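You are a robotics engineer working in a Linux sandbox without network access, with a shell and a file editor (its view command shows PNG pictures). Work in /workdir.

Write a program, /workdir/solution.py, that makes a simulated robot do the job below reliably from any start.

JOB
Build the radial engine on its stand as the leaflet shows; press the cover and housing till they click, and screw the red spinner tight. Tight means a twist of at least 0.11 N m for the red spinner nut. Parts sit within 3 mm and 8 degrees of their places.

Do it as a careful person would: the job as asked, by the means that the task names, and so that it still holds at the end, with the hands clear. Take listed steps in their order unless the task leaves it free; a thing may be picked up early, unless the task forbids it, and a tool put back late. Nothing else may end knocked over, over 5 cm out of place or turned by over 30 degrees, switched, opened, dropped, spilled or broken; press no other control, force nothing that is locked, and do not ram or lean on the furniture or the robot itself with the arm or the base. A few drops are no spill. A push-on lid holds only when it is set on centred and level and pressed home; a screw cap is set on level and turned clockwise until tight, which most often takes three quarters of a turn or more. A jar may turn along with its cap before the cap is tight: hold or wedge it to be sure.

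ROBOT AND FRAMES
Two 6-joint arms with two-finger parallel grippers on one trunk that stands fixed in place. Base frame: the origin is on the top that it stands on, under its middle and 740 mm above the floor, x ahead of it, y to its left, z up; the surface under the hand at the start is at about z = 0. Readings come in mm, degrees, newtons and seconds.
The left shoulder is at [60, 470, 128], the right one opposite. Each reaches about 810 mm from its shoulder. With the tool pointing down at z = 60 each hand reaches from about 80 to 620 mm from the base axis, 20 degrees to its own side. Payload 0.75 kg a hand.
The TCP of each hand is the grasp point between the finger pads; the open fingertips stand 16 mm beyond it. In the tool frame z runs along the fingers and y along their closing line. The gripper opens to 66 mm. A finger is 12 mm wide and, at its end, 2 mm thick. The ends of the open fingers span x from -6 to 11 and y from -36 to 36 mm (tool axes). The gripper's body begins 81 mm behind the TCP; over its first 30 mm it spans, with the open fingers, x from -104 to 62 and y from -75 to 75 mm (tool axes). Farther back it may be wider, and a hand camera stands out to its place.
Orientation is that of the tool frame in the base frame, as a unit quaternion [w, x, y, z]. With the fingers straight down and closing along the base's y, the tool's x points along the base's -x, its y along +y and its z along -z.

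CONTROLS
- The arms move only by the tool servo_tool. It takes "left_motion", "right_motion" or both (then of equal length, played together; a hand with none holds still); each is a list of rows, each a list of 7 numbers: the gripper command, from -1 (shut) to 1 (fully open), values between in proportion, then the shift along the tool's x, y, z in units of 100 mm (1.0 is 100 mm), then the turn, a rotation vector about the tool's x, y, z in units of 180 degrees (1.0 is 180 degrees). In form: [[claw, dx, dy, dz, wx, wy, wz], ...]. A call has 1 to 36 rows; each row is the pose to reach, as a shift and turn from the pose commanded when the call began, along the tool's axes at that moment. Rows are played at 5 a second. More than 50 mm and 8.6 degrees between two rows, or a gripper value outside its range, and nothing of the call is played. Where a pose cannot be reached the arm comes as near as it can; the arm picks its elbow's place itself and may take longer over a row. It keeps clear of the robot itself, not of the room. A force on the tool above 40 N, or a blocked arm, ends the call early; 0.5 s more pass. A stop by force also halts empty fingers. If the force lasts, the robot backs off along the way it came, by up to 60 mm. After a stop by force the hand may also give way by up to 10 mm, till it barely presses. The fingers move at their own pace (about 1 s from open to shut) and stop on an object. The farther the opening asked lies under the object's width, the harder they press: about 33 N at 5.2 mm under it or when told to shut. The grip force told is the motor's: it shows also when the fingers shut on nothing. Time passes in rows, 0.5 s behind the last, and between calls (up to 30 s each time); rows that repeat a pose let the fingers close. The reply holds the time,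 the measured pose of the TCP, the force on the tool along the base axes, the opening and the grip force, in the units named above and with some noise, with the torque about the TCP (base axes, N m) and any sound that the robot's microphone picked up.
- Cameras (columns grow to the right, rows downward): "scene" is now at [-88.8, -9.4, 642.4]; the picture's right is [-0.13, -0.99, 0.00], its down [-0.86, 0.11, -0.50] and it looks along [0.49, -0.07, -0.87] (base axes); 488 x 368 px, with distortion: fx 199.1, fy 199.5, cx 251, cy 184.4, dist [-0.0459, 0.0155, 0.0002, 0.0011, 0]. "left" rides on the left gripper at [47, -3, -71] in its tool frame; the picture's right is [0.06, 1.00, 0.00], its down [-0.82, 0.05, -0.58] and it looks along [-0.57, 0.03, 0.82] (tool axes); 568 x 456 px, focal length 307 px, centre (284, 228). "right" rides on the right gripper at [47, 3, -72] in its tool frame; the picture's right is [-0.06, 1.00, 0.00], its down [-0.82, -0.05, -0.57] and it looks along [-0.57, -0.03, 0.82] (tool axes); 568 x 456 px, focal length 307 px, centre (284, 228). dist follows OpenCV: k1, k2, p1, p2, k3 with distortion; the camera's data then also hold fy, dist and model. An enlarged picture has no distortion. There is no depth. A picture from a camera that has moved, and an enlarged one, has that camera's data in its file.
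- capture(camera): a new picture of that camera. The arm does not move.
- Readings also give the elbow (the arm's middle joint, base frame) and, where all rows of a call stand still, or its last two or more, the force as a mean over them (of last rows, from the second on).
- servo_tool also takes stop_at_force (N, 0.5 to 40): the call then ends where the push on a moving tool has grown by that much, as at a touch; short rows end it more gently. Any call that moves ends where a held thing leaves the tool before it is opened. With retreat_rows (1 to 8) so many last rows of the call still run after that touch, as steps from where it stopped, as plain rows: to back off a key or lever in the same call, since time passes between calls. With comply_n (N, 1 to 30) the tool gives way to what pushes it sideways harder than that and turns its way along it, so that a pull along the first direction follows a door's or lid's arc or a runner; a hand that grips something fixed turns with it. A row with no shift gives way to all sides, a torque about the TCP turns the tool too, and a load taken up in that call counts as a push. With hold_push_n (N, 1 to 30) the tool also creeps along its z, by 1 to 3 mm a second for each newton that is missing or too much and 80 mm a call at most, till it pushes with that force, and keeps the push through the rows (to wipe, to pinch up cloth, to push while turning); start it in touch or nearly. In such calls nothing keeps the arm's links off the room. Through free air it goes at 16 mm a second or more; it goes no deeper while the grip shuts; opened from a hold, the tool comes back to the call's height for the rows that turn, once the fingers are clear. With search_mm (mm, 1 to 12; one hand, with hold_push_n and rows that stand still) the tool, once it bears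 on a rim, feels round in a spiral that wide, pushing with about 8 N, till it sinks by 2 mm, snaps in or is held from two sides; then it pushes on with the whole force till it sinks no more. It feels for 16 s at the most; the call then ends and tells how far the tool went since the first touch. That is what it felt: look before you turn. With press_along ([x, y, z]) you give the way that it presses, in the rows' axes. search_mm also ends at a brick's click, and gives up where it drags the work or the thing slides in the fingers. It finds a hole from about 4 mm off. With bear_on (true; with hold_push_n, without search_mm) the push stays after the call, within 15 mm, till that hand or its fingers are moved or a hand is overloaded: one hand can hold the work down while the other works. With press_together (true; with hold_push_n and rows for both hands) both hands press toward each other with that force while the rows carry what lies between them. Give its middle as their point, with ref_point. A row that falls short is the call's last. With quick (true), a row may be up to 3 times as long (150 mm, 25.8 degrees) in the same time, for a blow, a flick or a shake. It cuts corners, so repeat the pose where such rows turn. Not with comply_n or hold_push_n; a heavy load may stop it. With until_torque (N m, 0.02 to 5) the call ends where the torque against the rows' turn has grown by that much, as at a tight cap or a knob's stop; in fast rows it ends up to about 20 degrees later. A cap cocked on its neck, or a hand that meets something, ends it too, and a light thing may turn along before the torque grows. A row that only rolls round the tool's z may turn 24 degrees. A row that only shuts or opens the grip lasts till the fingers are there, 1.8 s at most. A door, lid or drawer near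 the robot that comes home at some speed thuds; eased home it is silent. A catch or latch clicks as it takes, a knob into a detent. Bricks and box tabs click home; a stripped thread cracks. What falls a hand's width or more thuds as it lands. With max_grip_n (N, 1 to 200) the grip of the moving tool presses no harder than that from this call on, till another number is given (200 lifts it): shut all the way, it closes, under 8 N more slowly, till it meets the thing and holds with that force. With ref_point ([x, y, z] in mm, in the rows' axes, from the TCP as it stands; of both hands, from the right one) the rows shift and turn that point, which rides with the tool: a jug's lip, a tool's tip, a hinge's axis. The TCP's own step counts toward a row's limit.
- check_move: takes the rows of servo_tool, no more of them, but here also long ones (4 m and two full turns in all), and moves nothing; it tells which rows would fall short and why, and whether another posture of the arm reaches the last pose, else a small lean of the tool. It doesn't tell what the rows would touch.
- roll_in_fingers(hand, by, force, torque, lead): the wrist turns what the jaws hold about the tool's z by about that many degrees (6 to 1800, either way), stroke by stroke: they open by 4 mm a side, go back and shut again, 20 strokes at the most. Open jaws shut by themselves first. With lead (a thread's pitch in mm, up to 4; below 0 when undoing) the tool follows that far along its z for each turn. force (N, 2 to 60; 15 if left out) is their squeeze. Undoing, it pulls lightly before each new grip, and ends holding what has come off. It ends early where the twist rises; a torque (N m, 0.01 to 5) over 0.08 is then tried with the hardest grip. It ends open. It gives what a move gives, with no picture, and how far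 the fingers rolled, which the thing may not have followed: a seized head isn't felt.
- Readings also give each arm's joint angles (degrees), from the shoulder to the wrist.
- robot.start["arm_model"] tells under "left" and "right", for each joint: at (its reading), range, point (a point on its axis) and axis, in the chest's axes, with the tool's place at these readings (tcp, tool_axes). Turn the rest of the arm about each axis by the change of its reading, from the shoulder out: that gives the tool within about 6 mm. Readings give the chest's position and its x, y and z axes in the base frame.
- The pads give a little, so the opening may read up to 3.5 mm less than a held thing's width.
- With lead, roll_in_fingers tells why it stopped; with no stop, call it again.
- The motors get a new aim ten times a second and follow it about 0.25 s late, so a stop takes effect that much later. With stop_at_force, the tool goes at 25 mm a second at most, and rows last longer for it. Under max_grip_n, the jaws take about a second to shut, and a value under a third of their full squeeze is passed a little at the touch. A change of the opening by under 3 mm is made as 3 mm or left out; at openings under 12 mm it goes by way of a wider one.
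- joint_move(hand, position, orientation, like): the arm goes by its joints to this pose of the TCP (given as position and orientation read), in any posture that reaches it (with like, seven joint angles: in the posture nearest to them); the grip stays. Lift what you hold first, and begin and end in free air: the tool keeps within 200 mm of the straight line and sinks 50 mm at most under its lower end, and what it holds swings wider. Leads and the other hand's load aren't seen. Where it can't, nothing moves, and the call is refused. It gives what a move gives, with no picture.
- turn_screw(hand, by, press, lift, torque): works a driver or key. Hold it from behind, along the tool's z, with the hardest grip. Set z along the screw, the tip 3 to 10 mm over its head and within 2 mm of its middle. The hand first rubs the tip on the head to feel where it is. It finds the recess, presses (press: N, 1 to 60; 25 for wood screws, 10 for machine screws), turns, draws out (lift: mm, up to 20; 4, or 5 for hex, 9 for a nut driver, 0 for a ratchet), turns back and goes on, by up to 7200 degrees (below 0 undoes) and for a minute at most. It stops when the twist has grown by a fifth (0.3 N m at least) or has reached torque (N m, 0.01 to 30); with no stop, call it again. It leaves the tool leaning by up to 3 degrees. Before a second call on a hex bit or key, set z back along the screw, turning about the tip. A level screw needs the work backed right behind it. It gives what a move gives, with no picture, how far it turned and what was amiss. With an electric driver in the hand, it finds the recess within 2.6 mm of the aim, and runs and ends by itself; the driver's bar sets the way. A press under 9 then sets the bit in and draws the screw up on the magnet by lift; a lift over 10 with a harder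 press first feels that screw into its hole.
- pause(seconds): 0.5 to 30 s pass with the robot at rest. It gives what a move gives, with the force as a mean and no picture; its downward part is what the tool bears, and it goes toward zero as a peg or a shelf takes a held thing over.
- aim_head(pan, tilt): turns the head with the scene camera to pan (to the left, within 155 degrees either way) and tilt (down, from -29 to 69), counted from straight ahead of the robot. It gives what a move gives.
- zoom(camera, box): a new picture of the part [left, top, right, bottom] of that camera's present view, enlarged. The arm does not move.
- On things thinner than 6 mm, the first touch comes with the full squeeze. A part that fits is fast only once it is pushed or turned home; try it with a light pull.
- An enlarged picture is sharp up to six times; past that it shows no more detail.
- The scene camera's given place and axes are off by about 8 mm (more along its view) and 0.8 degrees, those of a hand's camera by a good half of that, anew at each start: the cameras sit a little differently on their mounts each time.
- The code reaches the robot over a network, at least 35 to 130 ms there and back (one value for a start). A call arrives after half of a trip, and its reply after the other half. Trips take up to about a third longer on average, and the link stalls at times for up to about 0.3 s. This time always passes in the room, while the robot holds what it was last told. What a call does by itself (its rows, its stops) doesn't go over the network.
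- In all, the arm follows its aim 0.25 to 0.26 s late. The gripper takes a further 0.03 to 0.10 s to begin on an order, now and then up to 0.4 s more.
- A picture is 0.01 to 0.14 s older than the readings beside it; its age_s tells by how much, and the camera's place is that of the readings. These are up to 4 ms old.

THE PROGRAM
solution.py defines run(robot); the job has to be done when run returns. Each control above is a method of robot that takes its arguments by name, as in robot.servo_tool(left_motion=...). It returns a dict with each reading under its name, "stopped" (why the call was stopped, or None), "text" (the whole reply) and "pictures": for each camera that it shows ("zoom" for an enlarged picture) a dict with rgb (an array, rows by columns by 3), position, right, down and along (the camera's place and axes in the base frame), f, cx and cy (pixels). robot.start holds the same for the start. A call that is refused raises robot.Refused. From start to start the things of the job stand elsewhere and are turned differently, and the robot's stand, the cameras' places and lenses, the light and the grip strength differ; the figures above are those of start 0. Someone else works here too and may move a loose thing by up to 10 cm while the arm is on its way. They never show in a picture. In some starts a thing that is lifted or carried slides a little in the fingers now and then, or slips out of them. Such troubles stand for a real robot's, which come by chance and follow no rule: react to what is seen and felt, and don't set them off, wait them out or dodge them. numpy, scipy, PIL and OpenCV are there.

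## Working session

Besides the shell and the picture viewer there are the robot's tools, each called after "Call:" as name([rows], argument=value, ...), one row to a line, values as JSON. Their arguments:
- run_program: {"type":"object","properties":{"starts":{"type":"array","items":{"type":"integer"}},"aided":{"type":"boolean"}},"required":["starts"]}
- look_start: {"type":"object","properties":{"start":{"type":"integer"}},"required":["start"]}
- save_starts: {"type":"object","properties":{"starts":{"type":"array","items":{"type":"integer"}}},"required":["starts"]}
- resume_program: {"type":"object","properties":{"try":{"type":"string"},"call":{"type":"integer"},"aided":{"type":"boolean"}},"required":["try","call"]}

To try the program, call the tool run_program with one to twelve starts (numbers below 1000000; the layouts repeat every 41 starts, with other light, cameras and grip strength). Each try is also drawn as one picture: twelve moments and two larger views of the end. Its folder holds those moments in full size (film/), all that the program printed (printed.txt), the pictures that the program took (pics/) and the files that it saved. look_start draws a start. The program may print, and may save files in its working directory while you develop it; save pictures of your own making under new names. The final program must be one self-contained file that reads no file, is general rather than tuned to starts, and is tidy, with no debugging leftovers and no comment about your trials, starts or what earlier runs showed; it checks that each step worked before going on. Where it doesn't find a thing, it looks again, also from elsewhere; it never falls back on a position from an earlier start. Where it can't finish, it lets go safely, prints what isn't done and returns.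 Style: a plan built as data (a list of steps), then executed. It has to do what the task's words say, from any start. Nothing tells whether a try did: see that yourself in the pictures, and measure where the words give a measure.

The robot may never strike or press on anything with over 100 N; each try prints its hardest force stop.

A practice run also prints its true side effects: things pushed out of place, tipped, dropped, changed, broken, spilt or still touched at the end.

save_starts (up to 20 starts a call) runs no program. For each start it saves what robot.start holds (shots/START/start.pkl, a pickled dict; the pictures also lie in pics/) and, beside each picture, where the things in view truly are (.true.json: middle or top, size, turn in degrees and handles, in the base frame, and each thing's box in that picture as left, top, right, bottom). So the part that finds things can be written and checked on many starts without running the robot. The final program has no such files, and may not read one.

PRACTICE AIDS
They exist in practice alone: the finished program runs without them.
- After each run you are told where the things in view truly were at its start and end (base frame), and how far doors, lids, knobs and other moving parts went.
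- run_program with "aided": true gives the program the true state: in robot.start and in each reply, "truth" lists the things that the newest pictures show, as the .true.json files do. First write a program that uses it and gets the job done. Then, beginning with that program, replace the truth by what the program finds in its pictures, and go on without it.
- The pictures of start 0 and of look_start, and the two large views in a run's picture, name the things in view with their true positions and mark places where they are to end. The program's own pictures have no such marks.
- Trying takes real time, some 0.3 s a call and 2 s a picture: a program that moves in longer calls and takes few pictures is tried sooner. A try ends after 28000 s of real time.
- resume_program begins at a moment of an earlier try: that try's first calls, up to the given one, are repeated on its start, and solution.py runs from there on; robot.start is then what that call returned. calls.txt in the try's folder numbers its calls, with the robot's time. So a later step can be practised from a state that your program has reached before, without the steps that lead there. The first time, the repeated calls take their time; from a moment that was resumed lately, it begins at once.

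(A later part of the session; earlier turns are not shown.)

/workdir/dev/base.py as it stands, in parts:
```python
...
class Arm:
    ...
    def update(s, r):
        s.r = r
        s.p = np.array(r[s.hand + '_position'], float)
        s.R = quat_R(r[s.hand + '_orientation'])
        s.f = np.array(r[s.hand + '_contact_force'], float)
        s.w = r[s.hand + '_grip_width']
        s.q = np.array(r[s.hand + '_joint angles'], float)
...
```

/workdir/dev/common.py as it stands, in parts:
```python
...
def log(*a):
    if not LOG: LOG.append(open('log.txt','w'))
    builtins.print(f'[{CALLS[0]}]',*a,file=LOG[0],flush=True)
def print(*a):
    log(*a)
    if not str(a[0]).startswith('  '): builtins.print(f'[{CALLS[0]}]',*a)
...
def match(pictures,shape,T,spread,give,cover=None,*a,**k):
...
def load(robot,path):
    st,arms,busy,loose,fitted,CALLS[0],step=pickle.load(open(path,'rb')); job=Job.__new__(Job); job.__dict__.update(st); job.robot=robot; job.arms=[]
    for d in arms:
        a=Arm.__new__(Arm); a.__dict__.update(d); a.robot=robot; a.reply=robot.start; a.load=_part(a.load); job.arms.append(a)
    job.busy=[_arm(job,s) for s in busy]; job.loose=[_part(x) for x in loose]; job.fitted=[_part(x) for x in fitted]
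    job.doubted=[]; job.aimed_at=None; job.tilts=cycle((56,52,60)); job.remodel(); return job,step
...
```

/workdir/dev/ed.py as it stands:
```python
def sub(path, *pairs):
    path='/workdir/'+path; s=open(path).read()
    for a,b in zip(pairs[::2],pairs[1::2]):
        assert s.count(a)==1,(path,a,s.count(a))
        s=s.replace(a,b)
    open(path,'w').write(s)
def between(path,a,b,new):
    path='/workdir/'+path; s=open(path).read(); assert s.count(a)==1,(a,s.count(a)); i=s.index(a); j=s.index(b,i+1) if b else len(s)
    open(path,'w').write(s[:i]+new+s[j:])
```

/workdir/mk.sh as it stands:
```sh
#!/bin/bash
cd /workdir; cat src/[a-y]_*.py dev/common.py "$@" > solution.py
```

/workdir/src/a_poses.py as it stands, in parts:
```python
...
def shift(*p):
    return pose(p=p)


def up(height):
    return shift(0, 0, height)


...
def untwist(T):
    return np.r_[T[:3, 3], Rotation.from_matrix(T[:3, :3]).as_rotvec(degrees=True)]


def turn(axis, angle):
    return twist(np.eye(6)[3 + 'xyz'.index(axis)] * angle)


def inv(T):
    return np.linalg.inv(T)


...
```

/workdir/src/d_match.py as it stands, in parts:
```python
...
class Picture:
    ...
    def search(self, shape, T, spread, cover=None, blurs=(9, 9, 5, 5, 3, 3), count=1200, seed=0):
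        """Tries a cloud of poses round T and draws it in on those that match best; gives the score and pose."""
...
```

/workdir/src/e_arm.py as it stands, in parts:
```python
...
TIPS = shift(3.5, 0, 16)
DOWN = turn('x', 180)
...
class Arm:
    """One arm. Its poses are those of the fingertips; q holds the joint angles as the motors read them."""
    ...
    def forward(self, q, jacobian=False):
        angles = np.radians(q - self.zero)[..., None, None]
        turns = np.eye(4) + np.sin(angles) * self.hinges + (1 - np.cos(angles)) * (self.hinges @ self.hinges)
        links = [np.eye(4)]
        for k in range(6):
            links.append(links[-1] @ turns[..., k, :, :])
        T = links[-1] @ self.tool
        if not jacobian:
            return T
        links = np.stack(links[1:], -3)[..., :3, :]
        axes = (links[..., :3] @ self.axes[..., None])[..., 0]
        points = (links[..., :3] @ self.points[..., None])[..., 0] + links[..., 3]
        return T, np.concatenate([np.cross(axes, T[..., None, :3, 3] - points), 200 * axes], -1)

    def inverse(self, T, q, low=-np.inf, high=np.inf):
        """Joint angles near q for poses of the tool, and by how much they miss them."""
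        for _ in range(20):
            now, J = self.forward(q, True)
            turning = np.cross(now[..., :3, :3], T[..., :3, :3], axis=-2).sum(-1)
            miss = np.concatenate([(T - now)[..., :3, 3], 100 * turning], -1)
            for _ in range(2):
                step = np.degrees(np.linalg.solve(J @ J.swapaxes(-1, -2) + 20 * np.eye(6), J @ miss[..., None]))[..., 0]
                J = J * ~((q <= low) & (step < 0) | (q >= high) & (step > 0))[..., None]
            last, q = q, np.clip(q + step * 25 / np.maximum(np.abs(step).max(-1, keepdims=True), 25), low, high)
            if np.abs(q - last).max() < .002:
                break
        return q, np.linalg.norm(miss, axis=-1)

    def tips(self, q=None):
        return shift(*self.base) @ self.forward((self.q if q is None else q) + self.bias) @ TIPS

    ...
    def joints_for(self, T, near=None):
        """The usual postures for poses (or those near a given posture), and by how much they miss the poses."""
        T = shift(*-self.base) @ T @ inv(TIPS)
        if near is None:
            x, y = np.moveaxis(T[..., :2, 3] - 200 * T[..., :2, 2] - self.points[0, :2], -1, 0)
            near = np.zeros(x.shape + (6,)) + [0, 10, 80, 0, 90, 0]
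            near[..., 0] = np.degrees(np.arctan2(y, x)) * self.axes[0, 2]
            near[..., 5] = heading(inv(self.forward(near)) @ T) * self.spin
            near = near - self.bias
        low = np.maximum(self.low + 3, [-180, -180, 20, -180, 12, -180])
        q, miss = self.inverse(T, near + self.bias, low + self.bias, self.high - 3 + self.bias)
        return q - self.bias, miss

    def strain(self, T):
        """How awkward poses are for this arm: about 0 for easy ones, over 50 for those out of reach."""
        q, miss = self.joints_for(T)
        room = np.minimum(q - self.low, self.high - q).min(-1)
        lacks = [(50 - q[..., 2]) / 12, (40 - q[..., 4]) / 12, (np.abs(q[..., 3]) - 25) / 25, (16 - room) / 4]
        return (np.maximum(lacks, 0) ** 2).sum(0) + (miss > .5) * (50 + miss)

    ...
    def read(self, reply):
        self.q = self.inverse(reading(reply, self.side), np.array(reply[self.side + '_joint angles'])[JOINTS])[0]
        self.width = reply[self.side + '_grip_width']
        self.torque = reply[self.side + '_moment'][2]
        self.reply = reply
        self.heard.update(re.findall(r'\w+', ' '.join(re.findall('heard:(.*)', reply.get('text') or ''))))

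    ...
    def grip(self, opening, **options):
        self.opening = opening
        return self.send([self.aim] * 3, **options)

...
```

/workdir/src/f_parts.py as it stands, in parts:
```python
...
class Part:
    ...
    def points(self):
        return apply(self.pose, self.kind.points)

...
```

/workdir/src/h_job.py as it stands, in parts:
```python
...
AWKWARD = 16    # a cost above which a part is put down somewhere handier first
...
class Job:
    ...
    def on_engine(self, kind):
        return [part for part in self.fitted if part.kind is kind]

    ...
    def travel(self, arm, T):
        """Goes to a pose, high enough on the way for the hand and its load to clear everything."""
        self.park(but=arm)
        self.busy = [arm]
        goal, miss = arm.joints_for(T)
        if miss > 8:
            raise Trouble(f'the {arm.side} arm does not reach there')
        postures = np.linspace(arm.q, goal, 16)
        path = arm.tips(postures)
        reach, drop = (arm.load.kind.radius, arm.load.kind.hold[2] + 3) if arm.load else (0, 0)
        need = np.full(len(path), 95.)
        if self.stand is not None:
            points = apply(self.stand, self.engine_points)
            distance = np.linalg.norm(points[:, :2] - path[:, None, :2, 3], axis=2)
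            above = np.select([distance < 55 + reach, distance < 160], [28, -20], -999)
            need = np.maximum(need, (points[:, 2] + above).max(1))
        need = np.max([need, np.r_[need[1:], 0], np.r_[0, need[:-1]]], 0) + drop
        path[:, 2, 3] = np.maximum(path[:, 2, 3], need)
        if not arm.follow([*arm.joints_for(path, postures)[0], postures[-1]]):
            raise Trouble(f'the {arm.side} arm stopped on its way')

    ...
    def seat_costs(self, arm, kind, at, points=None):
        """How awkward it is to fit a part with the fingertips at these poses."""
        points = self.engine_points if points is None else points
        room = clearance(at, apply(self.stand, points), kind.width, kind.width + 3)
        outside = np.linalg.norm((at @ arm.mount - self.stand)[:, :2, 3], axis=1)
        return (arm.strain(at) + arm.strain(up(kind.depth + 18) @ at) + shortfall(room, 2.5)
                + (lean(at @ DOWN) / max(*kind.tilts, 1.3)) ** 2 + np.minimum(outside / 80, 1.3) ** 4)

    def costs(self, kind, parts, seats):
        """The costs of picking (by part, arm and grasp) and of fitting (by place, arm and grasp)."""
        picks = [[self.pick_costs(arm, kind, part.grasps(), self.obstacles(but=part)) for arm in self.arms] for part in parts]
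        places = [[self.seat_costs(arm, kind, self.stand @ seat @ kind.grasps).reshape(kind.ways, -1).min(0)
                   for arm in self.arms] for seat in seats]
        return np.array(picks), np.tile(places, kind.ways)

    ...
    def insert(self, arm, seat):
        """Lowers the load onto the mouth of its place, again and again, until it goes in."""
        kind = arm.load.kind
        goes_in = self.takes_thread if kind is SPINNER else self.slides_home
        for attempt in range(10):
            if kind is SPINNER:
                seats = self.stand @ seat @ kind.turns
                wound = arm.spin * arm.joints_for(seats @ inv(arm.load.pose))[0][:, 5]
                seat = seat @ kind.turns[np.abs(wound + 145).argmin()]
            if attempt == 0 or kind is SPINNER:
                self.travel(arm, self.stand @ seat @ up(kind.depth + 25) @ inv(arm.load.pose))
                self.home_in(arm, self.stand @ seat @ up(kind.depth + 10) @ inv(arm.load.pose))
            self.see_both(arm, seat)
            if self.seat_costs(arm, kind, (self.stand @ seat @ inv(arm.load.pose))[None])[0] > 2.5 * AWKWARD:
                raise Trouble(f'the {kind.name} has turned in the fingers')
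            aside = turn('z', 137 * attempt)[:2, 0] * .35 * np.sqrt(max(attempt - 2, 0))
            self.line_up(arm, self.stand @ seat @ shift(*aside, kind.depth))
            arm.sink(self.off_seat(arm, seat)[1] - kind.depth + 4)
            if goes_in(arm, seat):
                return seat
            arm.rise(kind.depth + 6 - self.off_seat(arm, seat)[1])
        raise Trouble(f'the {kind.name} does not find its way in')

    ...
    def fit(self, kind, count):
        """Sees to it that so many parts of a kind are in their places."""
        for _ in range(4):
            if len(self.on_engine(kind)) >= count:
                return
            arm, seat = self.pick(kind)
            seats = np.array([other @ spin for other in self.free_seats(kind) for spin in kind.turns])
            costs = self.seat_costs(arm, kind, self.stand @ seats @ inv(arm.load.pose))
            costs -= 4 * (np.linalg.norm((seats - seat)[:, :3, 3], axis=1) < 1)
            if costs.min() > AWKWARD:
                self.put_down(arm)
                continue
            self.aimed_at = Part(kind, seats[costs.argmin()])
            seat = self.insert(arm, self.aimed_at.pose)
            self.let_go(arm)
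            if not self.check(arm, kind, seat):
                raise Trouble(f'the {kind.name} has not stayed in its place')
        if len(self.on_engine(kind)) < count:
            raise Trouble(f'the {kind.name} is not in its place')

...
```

Call:
run_program(starts=[41,44,49,18], aided=true)

```text
start 41: the program ran to its end; ended at 681 s after 684 calls; force stops 0; side effects: none; picture: runs/035_start41/film.png
truly, at the start (base frame, mm): finned cylinder middle [412.0, 372.0, 18.0], turned -38.0 degrees; finned cylinder middle [519.0, 304.0, 17.0], turned 137.0 degrees; finned cylinder middle [423.0, 230.0, 18.0], turned 6.0 degrees; finned cylinder middle [315.0, 415.0, 18.0], turned -14.0 degrees; finned cylinder middle [310.0, 301.0, 18.0], turned -84.0 degrees; finned cylinder middle [320.0, 209.0, 18.0], turned 93.0 degrees; finned cylinder middle [225.0, 386.0, 18.0], turned -36.0 degrees; planet gear middle [331.0, -182.0, 12.0], turned -91.0 degrees; planet gear middle [477.0, -252.0, 12.0], turned -108.0 degrees; wooden propeller middle [171.0, -311.0, 9.0], turned -166.0 degrees; crankcase cover middle [434.0, -141.0, 18.0], turned -2.0 degrees; blue gear housing middle [482.0, -351.0, 37.0], turned 112.0 degrees; red spinner nut middle [256.0, -90.0, 21.0], turned 94.0 degrees; engine stand middle [372.0, 15.0, 40.0], turned -90.0 degrees; cream work board middle [355.0, 15.0, 3.0], turned -90.0 degrees; radial engine leaflet middle [630.0, 15.0, 133.0], turned -90.0 degrees
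truly, at the end (base frame, mm): finned cylinder middle [410.0, 64.0, 58.0], turned 51.0 degrees; finned cylinder middle [315.0, -11.0, 58.0], turned -155.0 degrees; finned cylinder middle [410.0, -33.0, 58.0], turned -52.0 degrees; finned cylinder middle [358.0, 76.0, 58.0], turned 103.0 degrees; finned cylinder middle [357.0, -45.0, 58.0], turned -103.0 degrees; finned cylinder middle [433.0, 16.0, 58.0], turned -1.0 degrees; finned cylinder middle [315.0, 43.0, 58.0], turned 154.0 degrees; wooden propeller middle [372.0, 16.0, 127.0], turned 90.0 degrees; crankcase cover middle [371.0, 16.0, 80.0], turned 90.0 degrees; blue gear housing middle [371.0, 16.0, 110.0], turned 84.0 degrees; red spinner nut middle [371.0, 16.0, 155.0], turned 54.0 degrees; grass pack middle [241.0, -655.0, 12.0], turned -91.0 degrees; putty pack middle [309.0, -655.0, 14.0], turned -90.0 degrees; red tray middle [300.0, 665.0, 14.0], turned -90.0 degrees; pigment set middle [171.0, -668.0, 17.0], turned -92.0 degrees; address label middle [330.0, -810.0, 75.0], turned -90.0 degrees
[597] put down spinner [241.37   8.24   5.     0.     0.    -0.25]
[638] Trouble: the left arm does not reach there.
[638] failed: screw the spinner tight
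[655] Trouble: the left arm does not reach there.
[655] failed: screw the spinner tight
[672] Trouble: the left arm does not reach there.
[672] failed: screw the spinner tight
[675] Trouble: 1.0606060606060606 is not a number from -1 to 1.
[675] failed: recover
[675] Trouble: the left arm does not reach there.
[675] failed: screw the spinner tight
[678] Trouble: 1.0606060606060606 is not a number from -1 to 1.
[678] failed: recover
[678] Trouble: the left arm does not reach there.
[678] failed: screw the spinner tight
[681] Trouble: 1.0606060606060606 is not a number from -1 to 1.
[681] failed: recover
[681] Trouble: the left arm does not reach there.
[681] failed: screw the spinner tight
[684] Trouble: 1.0606060606060606 is not a number from -1 to 1.
[684] failed: recover
[684] Not done: screw the spinner tight; make sure that both catches still hold; set the propeller straight; take the hands away
[684] end t 680.7 real 1181

start 44: the program ran to its end; ended at 818 s after 770 calls; force stops 0; side effects: none; picture: runs/035_start44/film.png
truly, at the start (base frame, mm): finned cylinder middle [330.0, 456.0, 16.0], turned -57.0 degrees; finned cylinder middle [462.0, 324.0, 18.0], turned -105.0 degrees; finned cylinder middle [354.0, 238.0, 18.0], turned 157.0 degrees; finned cylinder middle [473.0, 448.0, 17.0], turned 89.0 degrees; finned cylinder middle [528.0, 329.0, 16.0], turned 76.0 degrees; finned cylinder middle [342.0, 149.0, 18.0], turned -123.0 degrees; finned cylinder middle [222.0, 312.0, 18.0], turned 75.0 degrees; planet gear middle [481.0, 54.0, 12.0], turned 84.0 degrees; planet gear middle [525.0, -371.0, 10.0], turned -108.0 degrees; planet gear middle [323.0, -399.0, 12.0], turned 138.0 degrees; planet gear middle [323.0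, -243.0, 12.0], turned -125.0 degrees; wooden propeller middle [176.0, -316.0, 7.0], turned -91.0 degrees; crankcase cover middle [420.0, -198.0, 18.0], turned -117.0 degrees; blue gear housing middle [427.0, -344.0, 37.0], turned -101.0 degrees; red spinner nut middle [277.0, 250.0, 21.0], turned -138.0 degrees; putty pack middle [309.0, -655.0, 14.0], turned -90.0 degrees
truly, at the end (base frame, mm): finned cylinder middle [312.0, 45.0, 58.0], turned 154.0 degrees; finned cylinder middle [406.0, -31.0, 58.0], turned -52.0 degrees; finned cylinder middle [312.0, -9.0, 58.0], turned -155.0 degrees; finned cylinder middle [354.0, -43.0, 58.0], turned -102.0 degrees; finned cylinder middle [407.0, 66.0, 58.0], turned 52.0 degrees; finned cylinder middle [354.0, 78.0, 58.0], turned 103.0 degrees; finned cylinder middle [430.0, 18.0, 58.0], turned 0.0 degrees; wooden propeller middle [367.0, 18.0, 127.0], turned 90.0 degrees; crankcase cover middle [368.0, 18.0, 80.0], turned 0.0 degrees; blue gear housing middle [368.0, 18.0, 110.0], turned -21.0 degrees; red spinner nut middle [368.0, 18.0, 155.0], turned -179.0 degrees; grass pack middle [241.0, -655.0, 12.0], turned -91.0 degrees; putty pack middle [309.0, -655.0, 14.0], turned -90.0 degrees; pigment set middle [171.0, -668.0, 17.0], turned -92.0 degrees; red tray middle [300.0, 665.0, 14.0], turned -90.0 degrees; address label middle [330.0, -810.0, 75.0], turned -90.0 degrees
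[666] Trouble: the spinner has turned in the fingers.
[666] failed: start the spinner on its thread
[679] put down spinner [238.76 103.29   5.     0.     0.     0.43]
[724] Trouble: the left arm does not reach there.
[724] failed: screw the spinner tight
[741] Trouble: the left arm does not reach there.
[741] failed: screw the spinner tight
[758] Trouble: the left arm does not reach there.
[758] failed: screw the spinner tight
[761] Trouble: 1.0666666666666669 is not a number from -1 to 1.
[761] failed: recover
[761] Trouble: the left arm does not reach there.
[761] failed: screw the spinner tight
[764] Trouble: 1.0666666666666669 is not a number from -1 to 1.
[764] failed: recover
[764] Trouble: the left arm does not reach there.
[764] failed: screw the spinner tight
[767] Trouble: 1.0666666666666669 is not a number from -1 to 1.
[767] failed: recover
[767] Trouble: the left arm does not reach there.
[767] failed: screw the spinner tight
[770] Trouble: 1.0666666666666669 is not a number from -1 to 1.
[770] failed: recover
[770] Not done: screw the spinner tight; make sure that both catches still hold; set the propeller straight; take the hands away
[770] end t 818.2 real 1439

start 49: the program ran to its end; ended at 668 s after 674 calls; force stops 0; side effects: none; picture: runs/035_start49/film.png
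truly, at the start (base frame, mm): finned cylinder middle [493.0, 461.0, 16.0], turned -66.0 degrees; finned cylinder middle [315.0, 293.0, 18.0], turned 46.0 degrees; finned cylinder middle [448.0, 171.0, 18.0], turned 22.0 degrees; finned cylinder middle [354.0, 420.0, 18.0], turned 25.0 degrees; finned cylinder middle [583.0, 383.0, 13.0], turned -134.0 degrees; finned cylinder middle [497.0, 109.0, 18.0], turned -91.0 degrees; finned cylinder middle [70.0, 174.0, 13.0], turned -131.0 degrees; planet gear middle [330.0, 172.0, 12.0], turned 17.0 degrees; planet gear middle [359.0, -384.0, 12.0], turned -154.0 degrees; planet gear middle [533.0, -244.0, 7.0], turned 73.0 degrees; planet gear middle [312.0, -349.0, 12.0], turned 124.0 degrees; wooden propeller middle [197.0, -212.0, 12.0], turned -58.0 degrees; crankcase cover middle [430.0, -205.0, 18.0], turned -179.0 degrees; blue gear housing middle [455.0, -404.0, 37.0], turned -131.0 degrees; red spinner nut middle [249.0, 105.0, 21.0], turned -154.0 degrees; engine stand middle [372.0, 15.0, 40.0], turned -90.0 degrees
truly, at the end (base frame, mm): finned cylinder middle [434.0, 15.0, 58.0], turned 0.0 degrees; finned cylinder middle [410.0, -33.0, 58.0], turned -51.0 degrees; finned cylinder middle [410.0, 64.0, 58.0], turned 51.0 degrees; finned cylinder middle [358.0, 76.0, 58.0], turned 103.0 degrees; finned cylinder middle [316.0, 43.0, 58.0], turned 154.0 degrees; finned cylinder middle [358.0, -44.0, 58.0], turned -103.0 degrees; finned cylinder middle [316.0, -11.0, 58.0], turned -155.0 degrees; wooden propeller middle [372.0, 16.0, 127.0], turned -90.0 degrees; crankcase cover middle [372.0, 16.0, 80.0], turned -89.0 degrees; blue gear housing middle [372.0, 16.0, 110.0], turned -95.0 degrees; red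 spinner nut middle [372.0, 16.0, 155.0], turned 175.0 degrees; grass pack middle [241.0, -655.0, 12.0], turned -91.0 degrees; putty pack middle [309.0, -655.0, 14.0], turned -90.0 degrees; pigment set middle [171.0, -668.0, 17.0], turned -92.0 degrees; address label middle [330.0, -810.0, 75.0], turned -90.0 degrees; red tray middle [300.0, 665.0, 14.0], turned -90.0 degrees
[628] Trouble: the left arm does not reach there.
[628] failed: screw the spinner tight
[645] Trouble: the left arm does not reach there.
[645] failed: screw the spinner tight
[662] Trouble: the left arm does not reach there.
[662] failed: screw the spinner tight
[665] Trouble: 1.0787878787878786 is not a number from -1 to 1.
[665] failed: recover
[665] Trouble: the left arm does not reach there.
[665] failed: screw the spinner tight
[668] Trouble: 1.0787878787878786 is not a number from -1 to 1.
[668] failed: recover
[668] Trouble: the left arm does not reach there.
[668] failed: screw the spinner tight
[671] Trouble: 1.0787878787878786 is not a number from -1 to 1.
[671] failed: recover
[671] Trouble: the left arm does not reach there.
[671] failed: screw the spinner tight
[674] Trouble: 1.0787878787878786 is not a number from -1 to 1.
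[674] failed: recover
[674] Not done: screw the spinner tight; make sure that both catches still hold; set the propeller straight; take the hands away
[674] end t 667.5 real 1206

start 18: the program ran to its end; ended at 1162 s after 1156 calls; force stops 0; side effects: none; picture: runs/035_start18/film.png
truly, at the start (base frame, mm): finned cylinder middle [520.0, 266.0, 17.0], turned -47.0 degrees; finned cylinder middle [512.0, 425.0, 18.0], turned 87.0 degrees; finned cylinder middle [487.0, -11.0, 18.0], turned -79.0 degrees; finned cylinder middle [398.0, 275.0, 18.0], turned -29.0 degrees; finned cylinder middle [443.0, 354.0, 18.0], turned 43.0 degrees; finned cylinder middle [417.0, 209.0, 18.0], turned -14.0 degrees; finned cylinder middle [218.0, 399.0, 18.0], turned 129.0 degrees; planet gear middle [363.0, -98.0, 12.0], turned 86.0 degrees; planet gear middle [527.0, -275.0, 9.0], turned -155.0 degrees; planet gear middle [371.0, -392.0, 12.0], turned -100.0 degrees; planet gear middle [526.0, -376.0, 10.0], turned 24.0 degrees; wooden propeller middle [247.0, -334.0, 12.0], turned 71.0 degrees; crankcase cover middle [440.0, -204.0, 18.0], turned 13.0 degrees; blue gear housing middle [445.0, -320.0, 37.0], turned -90.0 degrees; red spinner nut middle [253.0, 14.0, 21.0], turned 19.0 degrees; engine stand middle [372.0, 15.0, 40.0], turned -90.0 degrees
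truly, at the end (base frame, mm): finned cylinder middle [358.0, -45.0, 58.0], turned -103.0 degrees; finned cylinder middle [410.0, -33.0, 58.0], turned -51.0 degrees; finned cylinder middle [358.0, 76.0, 58.0], turned 103.0 degrees; finned cylinder middle [316.0, 43.0, 58.0], turned 154.0 degrees; finned cylinder middle [410.0, 65.0, 58.0], turned 51.0 degrees; finned cylinder middle [315.0, -11.0, 58.0], turned -154.0 degrees; wooden propeller middle [372.0, 16.0, 127.0], turned -90.0 degrees; crankcase cover middle [371.0, 16.0, 80.0], turned 92.0 degrees; blue gear housing middle [371.0, 16.0, 110.0], turned 5.0 degrees; red spinner nut middle [238.0, 318.0, 21.0], turned 10.0 degrees; grass pack middle [241.0, -655.0, 12.0], turned -91.0 degrees; putty pack middle [309.0, -655.0, 14.0], turned -90.0 degrees; red tray middle [300.0, 665.0, 14.0], turned -90.0 degrees; pigment set middle [171.0, -668.0, 17.0], turned -92.0 degrees; address label middle [330.0, -810.0, 75.0], turned -90.0 degrees; wheel set middle [100.0, -668.0, 15.0], turned -90.0 degrees
[103] Trouble: the cylinder has turned in the fingers.
[103] failed: fit cylinder 2
[115] put down cylinder [247.74 112.37   5.     0.     0.   -80.11]
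[665] put down spinner [246.52 324.04   5.     0.     0.    19.81]
[684] put down spinner [245.83 324.15   5.     0.     0.    -0.15]
[703] put down spinner [245.12 324.58   5.     0.     0.    -0.17]
[722] put down spinner [246.22 324.93   5.     0.     0.    -0.13]
[722] Trouble: the spinner is not in its place.
[722] failed: start the spinner on its thread
[758] put down spinner [245.74 323.54   5.     0.     0.     0.15]
[777] put down spinner [245.56 324.08   5.     0.     0.    -0.3 ]
[796] put down spinner [245.49 323.93   5.     0.     0.    -0.04]
[815] put down spinner [246.36 323.82   5.     0.     0.    -0.01]
[815] Trouble: the spinner is not in its place.
[815] failed: start the spinner on its thread
[851] put down spinner [245.27 323.45   5.     0.     0.     0.07]
[870] put down spinner [245.71 323.61   5.     0.     0.    -0.31]
[889] put down spinner [244.84 323.42   5.     0.     0.    -0.4 ]
[908] put down spinner [245.19 323.99   5.     0.     0.    60.1 ]
[908] Trouble: the spinner is not in its place.
[908] failed: start the spinner on its thread
[944] Trouble: the spinner has turned in the fingers.
[944] failed: start the spinner on its thread
[957] put down spinner [248.67 323.87   5.     0.     0.    -0.13]
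[988] put down spinner [246.13 323.48   5.     0.     0.    -0.12]
[1007] put down spinner [246.38 323.88   5.     0.     0.    59.94]
[1026] put down spinner [245.4  323.59   5.     0.     0.    79.9 ]
[1046] put down spinner [246.24 323.36   5.     0.     0.     0.11]
[1046] Trouble: the spinner is not in its place.
[1046] failed: start the spinner on its thread
[1082] put down spinner [245.69 323.6    5.     0.     0.     0.17]
[1101] put down spinner [246.63 324.35   5.     0.     0.     0.22]
[1120] put down spinner [246.41 323.9    5.     0.     0.     0.27]
[1139] put down spinner [245.43 323.33   5.     0.     0.    -0.15]
[1139] Trouble: the spinner is not in its place.
[1139] failed: start the spinner on its thread
[1156] Not done: start the spinner on its thread; screw the spinner tight; make sure that both catches still hold; set the propeller straight; take the hands away
[1156] end t 1161.0 real 1906
```

```bash
cd /workdir; cat > dev/r1.py <<'EOF'
exec(open('/workdir/dev/lib.py').read())
import os
def state(d,name):
    for f in sorted(glob.glob(f'/workdir/runs/{d}/s_*.pkl'),key=lambda f:int(f.split('_')[-1][:-4])):
        x=pickle.load(open(f,'rb'))
        if x[-1]==name: break
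    arms=[]
    for dd in x[1]:
        a=Arm.__new__(Arm); a.__dict__.update(dd); arms.append(a)
    return x[0],arms,f
EOF
cat > dev/r2.py <<'EOF'
exec(open('/workdir/dev/r1.py').read())
for d in ['032_start2','035_start41','035_start44','035_start49','035_start18']:
    st,arms,f=state(d,'start the spinner on its thread'); print(d,f.split('/')[-1],untwist(st['stand'])[:2])
    for a in arms:
        print('  ',a.side,'shoulder',a.points[0],'bias',a.bias,'base',a.base)
        for z in (138,150,163,175,196):
            T=st['stand']@up(z)@np.array([turn('z',w) for w in range(0,360,60)])@shift(3.5,0,0)@DOWN
            q,miss=a.joints_for(T); k=np.abs(q[:,5]).argmin()
            if a.side=='left' or z==138: print('      ',z,q[k].round(0),'miss',miss[k].round(1),'strain',a.strain(T)[k].round(1))
print(arms[0].low,arms[0].high)
EOF
python3 dev/r2.py
```

```text
032_start2 s_634.pkl [372.61  17.23]
   left shoulder [ 59.9 470.3  80. ] bias [ 0.96  0.13  0.42 -3.81  2.83  0.56] base [ 9.71 -4.33  0.74]
       138 [55. 42. 40.  4. 95. -4.] miss 0.0 strain 0.8
       150 [55. 43. 36.  4. 98. -4.] miss 0.0 strain 1.4
       163 [ 55.  44.  30.   4. 102.  -4.] miss 0.0 strain 2.6
       175 [ 55.  46.  24.   4. 107.  -4.] miss 0.0 strain 4.8
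       196 [ 55.  46.  20.   4. 109.  -4.] miss 5.7 strain 62.0
   right shoulder [  59.9 -469.7   80. ] bias [ 0.35  0.15 -0.26 -1.33  1.25  0.8 ] base [ 3.09  1.53 -0.01]
       138 [ 57.  53.  20.   1. 104.  -4.] miss 9.8 strain 66.0
035_start41 s_577.pkl [371.31   9.53]
   left shoulder [ 60.1 470.1  80. ] bias [-0.36  0.11 -0.61  2.99  1.67  0.49] base [ 8.7  -0.48 -0.48]
       138 [ 57.  46.  33.  -3. 100.  -4.] miss 0.0 strain 1.9
       150 [ 57.  47.  28.  -3. 103.  -4.] miss 0.0 strain 3.3
       163 [ 57.  50.  20.  -3. 109.  -4.] miss 0.5 strain 6.2
       175 [ 57.  49.  20.  -3. 109.  -4.] miss 4.2 strain 60.5
       196 [ 57.  47.  20.  -3. 110.  -4.] miss 11.2 strain 67.5
   right shoulder [  60.1 -469.9   80. ] bias [ 0.81  0.06  0.12 -2.79 -1.72  1.07] base [-4.94 -3.5   0.34]
       138 [ 56.  53.  20.   3. 107.  -4.] miss 11.7 strain 68.0
035_start44 s_639.pkl [372.67  10.37]
   left shoulder [ 60.  470.1  80. ] bias [-0.76 -0.18  0.16  1.11  0.17  0.84] base [-0.81 -7.47 -0.16]
       138 [ 56.  46.  33.  -1. 101.  -5.] miss 0.0 strain 2.1
       150 [ 56.  47.  27.  -1. 105.  -5.] miss 0.0 strain 3.6
       163 [ 56.  50.  20.  -1. 110.  -5.] miss 0.7 strain 57.0
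       175 [ 56.  49.  20.  -1. 110.  -5.] miss 4.5 strain 60.8
       196 [ 56.  47.  20.  -1. 111.  -5.] miss 11.5 strain 67.8
   right shoulder [  60.  -469.9   80. ] bias [ 0.95  0.4  -0.61 -1.72  1.87 -4.34] base [ 7.68 -6.74 -0.36]
       138 [ 57.  53.  20.   2. 104.   2.] miss 9.2 strain 65.4
035_start49 s_583.pkl [372.98  27.45]
   left shoulder [ 59.9 469.9  80.2] bias [ 0.36  0.43 -0.74 -0.6   1.44  1.83] base [ 4.88 12.48  0.05]
       138 [ 56.  45.  34.   1. 100.  -6.] miss 0.0 strain 1.7
       150 [ 56.  46.  29.   1. 103.  -6.] miss 0.0 strain 3.0
       163 [ 56.  50.  20.   1. 109.  -6.] miss 0.0 strain 6.1
       175 [ 56.  49.  20.   1. 110.  -6.] miss 3.7 strain 59.9
       196 [ 56.  47.  20.   1. 110.  -6.] miss 10.7 strain 66.9
   right shoulder [  59.9 -470.1   80.2] bias [-1.2  -0.19 -0.07  5.17  0.32  2.68] base [6.26 5.2  0.97]
       138 [ 59.  53.  20.  -5. 104.  -5.] miss 13.1 strain 69.4
035_start18 s_642.pkl [378.46  21.49]
   left shoulder [ 60.  470.1  79.9] bias [-0.69 -0.07 -0.46  2.36 -1.27 -2.61] base [ 1.24  6.64 -0.87]
       138 [ 56.  49.  28.  -2. 105.  -2.] miss 0.0 strain 3.4
       150 [ 56.  51.  20.  -2. 110.  -2.] miss 0.2 strain 6.3
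       163 [ 56.  50.  20.  -2. 111.  -2.] miss 4.1 strain 60.4
       175 [ 56.  49.  20.  -2. 111.  -2.] miss 7.8 strain 64.2
       196 [ 56.  47.  20.  -2. 112.  -2.] miss 14.8 strain 71.3
   right shoulder [  60.  -469.9   79.9] bias [ 0.47  0.12 -0.24 -0.41 -1.97  1.52] base [1.1  2.8  1.22]
       138 [ 57.  53.  20.   0. 106.  -5.] miss 14.6 strain 70.8
[-175. -104.    2. -175. -105. -175.] [175.  70. 178. 175. 126. 175.]
```

```bash
cd /workdir && cat > dev/sumlog.py <<'EOF'
import sys,re
for d in sys.argv[1:]:
    L=open(f'/workdir/runs/{d}/log.txt').read().split('\n'); out=[]; low={}
    for l in L:
        m=re.match(r'\[(\d+)\] STEP (.*) t ',l)
        if m: out.append([m[2],int(m[1]),0,'']); continue
        if 'lined up' in l: out[-1][2]+=1
        if 'CHOOSE' in l: out[-1][3]=re.search(r'(left|right) grasp \d+ (-?\d+)',l); out[-1][3]=out[-1][3][1][0]+out[-1][3][2]
        m=re.match(r'\[(\d+)\] +(\w+) (\w+) (0\.\d+)$',l)
        if m: low.setdefault(m[2]+' '+m[3],[]).append((float(m[4]),int(m[1])))
    print(d,' '.join(f"{''.join(w[:3] for w in o[0].split() if w not in('fit','the','on','set','put','its','till','it','and'))[:7]}:{o[3]}x{o[2]}" for o in out if o[2]))
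    print('   low:',', '.join(f'{k} {min(v)[0]}@{min(v)[1]}' for k,v in low.items() if min(v)[0]<.58))
    says=[re.sub(r'\s+',' ',l)[:150] for l in L if 'SAYS' in l and 'snap' not in l and 'pressed' not in l]
    print('   says:',len(says),*says[:4],sep='\n      ')
EOF
python3 dev/sumlog.py 035_start41 035_start44 035_start49 035_start18; awk '/^\[(8[5-9]|9[0-9]|10[0-3])\]/' runs/035_start18/log.txt | grep -v "see_" | cut -c1-140;  awk '/^\[(6[45][0-9]|66[0-6])\]/' runs/035_start44/log.txt | grep -v "see_" | cut -c1-140
```

```text
035_start41 cyl1:l0x1 cyl2:l0x1 cyl3:l0x1 cyl4:l-10x1 cyl5:l18x1 cyl6:l18x2 cyl7:l18x2 cov:r10x1 gea1:r-10x1 gea2:r-10x1 gea3:r18x1 gea4:r18x1 hou:r-10x1 pro:r-18x2 staspit:l0x1
   low: 
   says:
      0
035_start44 cyl1:l0x1 cyl2:l0x1 cyl3:l0x1 cyl4:l-10x2 cyl5:l18x1 cyl6:l18x4 cyl7:l18x3 cov:r10x1 gea1:r-10x1 gea2:r-10x3 gea3:r18x1 gea4:l26x2 hou:r-10x1 pro:r-18x1 staspit:l0x1
   low: see_engine stand 0.55@264
   says:
      0
035_start49 cyl1:l0x1 cyl2:l0x1 cyl3:l0x1 cyl4:l0x2 cyl5:l18x2 cyl6:l18x3 cyl7:l18x1 cov:r10x1 gea1:r-10x1 gea2:r-10x1 gea3:l10x1 gea4:r18x1 hou:r-18x2 pro:r-18x1 staspit:l0x1
   low: see_engine stand 0.53@295
   says:
      0
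035_start18 cyl1:l0x1 cyl2:l0x2 cyl3:l0x1 cyl4:l0x1 cyl5:l-26x1 cyl6:l18x1 cyl7:r26x1 cov:r10x4 gea1:r-10x2 gea2:r-18x2 gea3:r18x4 gea4:r-18x1 hou:r-18x1 pro:r-18x1
   low: see_engine stand 0.5@360
   says:
      0
[86]       locate cylinder 0.80
[86]   CHOOSE cylinder [225.95 403.82   5.95   0.04  -0.14 128.99] seat 51 left grasp 180 0
[90]    home_in [-0.24  0.07  0.64  0.16 -0.23  0.  ] [-0.2 -1.7  3.8]
[92]    grip (0,) 20.1
[96]    held [  -1.59    0.      4.12    0.51    0.17 -179.99] 20.1
[101]    home_in [-0.43 -0.07  0.06 -0.28 -0.    0.07] [ 0.  -0.3  2.7]
[103]    held [ -1.43   1.78   4.8   -0.64 -25.62 177.98] 19.8
[103]    both: stand [377.69  19.54   0.67  -0.08  -0.06   0.05] rel [  0.2   -2.69  30.92 -16.01  -0.09   0.21]
[103] Trouble: the cylinder has turned in the fingers.
[103] failed: fit cylinder 2
[103] STEP recover t 122.7 real 178
[644]       locate spinner 0.89
[644]   CHOOSE spinner [276.67 243.35   5.39  -0.04  -0.24   8.59] seat 0 left grasp 0 0
[648]    home_in [-0.2   0.11  0.04 -0.05  0.15  0.17] [ 0.6 -2.3  2.9]
[650]    grip (0,) 26.4
[654]    held [ 3.81 -0.46  2.8   0.12 -0.08 -8.94] 26.4
[664]    home_in [ 0.6   0.14 -0.61  0.4   0.13 -0.13] [ 1.4 -3.5  3. ]
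[666]    held [ 3.71 -0.41  2.8  -0.65  1.17 -6.83] 26.4
[666]    both: stand [369.82  11.77  -0.35  -0.    -0.44   0.48] rel [ 2.43  3.63 18.06  0.72 -1.4  -1.84]
[666] Trouble: the spinner has turned in the fingers.
[666] failed: start the spinner on its thread
[666] STEP recover t 707.2 real 1227
```

```bash
cd /workdir && python3 - <<'EOF'
exec(open('dev/ed.py').read())
sub('src/e_arm.py',
"[np.cross(axes, T[..., None, :3, 3] - points), 200 * axes]","[np.cross(axes, T[..., None, :3, 3] - points), axes]",
'''    def inverse(self, T, q, low=-np.inf, high=np.inf):
        """Joint angles near q for poses of the tool, and by how much they miss them."""
        for _ in range(20):
            now, J = self.forward(q, True)
            turning = np.cross(now[..., :3, :3], T[..., :3, :3], axis=-2).sum(-1)
            miss = np.concatenate([(T - now)[..., :3, 3], 100 * turning], -1)
''','''    def inverse(self, T, q, low=-np.inf, high=np.inf, lever=200):
        """Joint angles near q for poses of the tool, and by how much they miss them; turns count on a lever."""
        for _ in range(20):
            now, J = self.forward(q, True)
            J[..., 3:] *= lever
            turning = np.cross(now[..., :3, :3], T[..., :3, :3], axis=-2).sum(-1) / 2
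            miss = np.concatenate([(T - now)[..., :3, 3], lever * turning], -1)
''',
'''        """The usual postures for poses (or those near a given posture), and by how much they miss the poses."""
''','''        """The usual postures for poses (or those near a given one), and how far the tool has to lean to get there."""
''',
'''        q, miss = self.inverse(T, near + self.bias, low + self.bias, self.high - 3 + self.bias)
        return q - self.bias, miss
''','''        limits = low + self.bias, self.high - 3 + self.bias
        q = self.inverse(T, near + self.bias, *limits)[0]
        aim = self.forward(q)
        aim[..., :3, :3] = T[..., :3, :3]
        aim[..., :3, 3] = (T @ TIPS)[..., :3, 3] - (self.forward(q)[..., :3, :3] @ TIPS[:3, 3])
        q, miss = self.inverse(T, q, *limits, lever=30)
        return q - self.bias, 2 * miss
'''.replace('''        aim = self.forward(q)
        aim[..., :3, :3] = T[..., :3, :3]
        aim[..., :3, 3] = (T @ TIPS)[..., :3, 3] - (self.forward(q)[..., :3, :3] @ TIPS[:3, 3])
''',''),
"(miss > .5) * (50 + miss)","(miss / 1.2) ** 2",
"about 0 for easy ones, over 50 for those out of reach","about 0 for easy ones, 50 or more for those out of reach",
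'''        self.opening = opening
        return self.send''','''        self.opening = min(opening, 66)
        return self.send''')
sub('src/h_job.py',
"        if miss > 8:","        if miss > 14:",
"arm.strain(at) + arm.strain(up(kind.depth + 18) @ at)","arm.strain(at) + arm.strain(up(kind.depth + 18) @ at) / 2",
'''        for _ in range(4):
            if len(self.on_engine(kind)) >= count:''','''        for patience in (1, 1.3, 1.7, 2.2):
            if len(self.on_engine(kind)) >= count:''',
"            if costs.min() > AWKWARD:","            if costs.min() > patience * AWKWARD:",
"> 2.5 * AWKWARD","> 2.6 * AWKWARD")
EOF
python3 dev/r2.py | grep -v shoulder | head -24; cat >> dev/r2.py <<'EOF'
a=arms[0]; T=st['stand']@up(175)@shift(3.5,0,0)@turn('z',120)@DOWN; q,m=a.joints_for(T); print(untwist(inv(T)@a.tips(q)),m)
EOF
python3 dev/r2.py | tail -1; ./mk.sh
```

```text
032_start2 s_634.pkl [372.61  17.23]
       138 [55. 42. 40.  4. 95. -4.] miss 0.0 strain 0.8
       150 [55. 43. 36.  4. 98. -4.] miss 0.0 strain 1.4
       163 [ 55.  44.  30.   4. 102.  -4.] miss 0.0 strain 2.6
       175 [ 55.  46.  24.   4. 107.  -4.] miss 0.0 strain 4.8
       196 [ 55.  46.  20.   4. 108.  -4.] miss 2.5 strain 10.7
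       138 [ 57.  53.  20.   1. 102.  -4.] miss 4.2 strain 18.5
035_start41 s_577.pkl [371.31   9.53]
       138 [ 57.  46.  33.  -3. 100.  -4.] miss 0.0 strain 1.9
       150 [ 57.  47.  28.  -3. 103.  -4.] miss 0.0 strain 3.3
       163 [ 57.  50.  20.  -3. 109.  -4.] miss 0.2 strain 6.3
       175 [ 57.  49.  20.  -3. 108.  -4.] miss 1.9 strain 8.7
       196 [ 57.  47.  20.  -3. 108.  -4.] miss 4.9 strain 23.1
       138 [ 56.  53.  20.   3. 104.  -4.] miss 5.0 strain 23.9
035_start44 s_639.pkl [372.67  10.37]
       138 [ 56.  46.  33.  -1. 101.  -5.] miss 0.0 strain 2.1
       150 [ 56.  47.  27.  -1. 105.  -5.] miss 0.0 strain 3.6
       163 [ 56.  50.  20.  -1. 110.  -5.] miss 0.3 strain 6.3
       175 [ 56.  49.  20.  -1. 109.  -5.] miss 2.0 strain 9.0
       196 [ 56.  47.  20.  -1. 109.  -5.] miss 5.0 strain 23.9
       138 [ 57.  52.  20.   2. 102.   2.] miss 4.0 strain 17.2
035_start49 s_583.pkl [372.98  27.45]
       138 [ 56.  45.  34.   1. 100.  -6.] miss 0.0 strain 1.7
       150 [ 56.  46.  29.   1. 103.  -6.] miss 0.0 strain 3.0
[-0.97  0.09  0.41 -0.43 -4.71 -0.  ] 5.015684545037144
```

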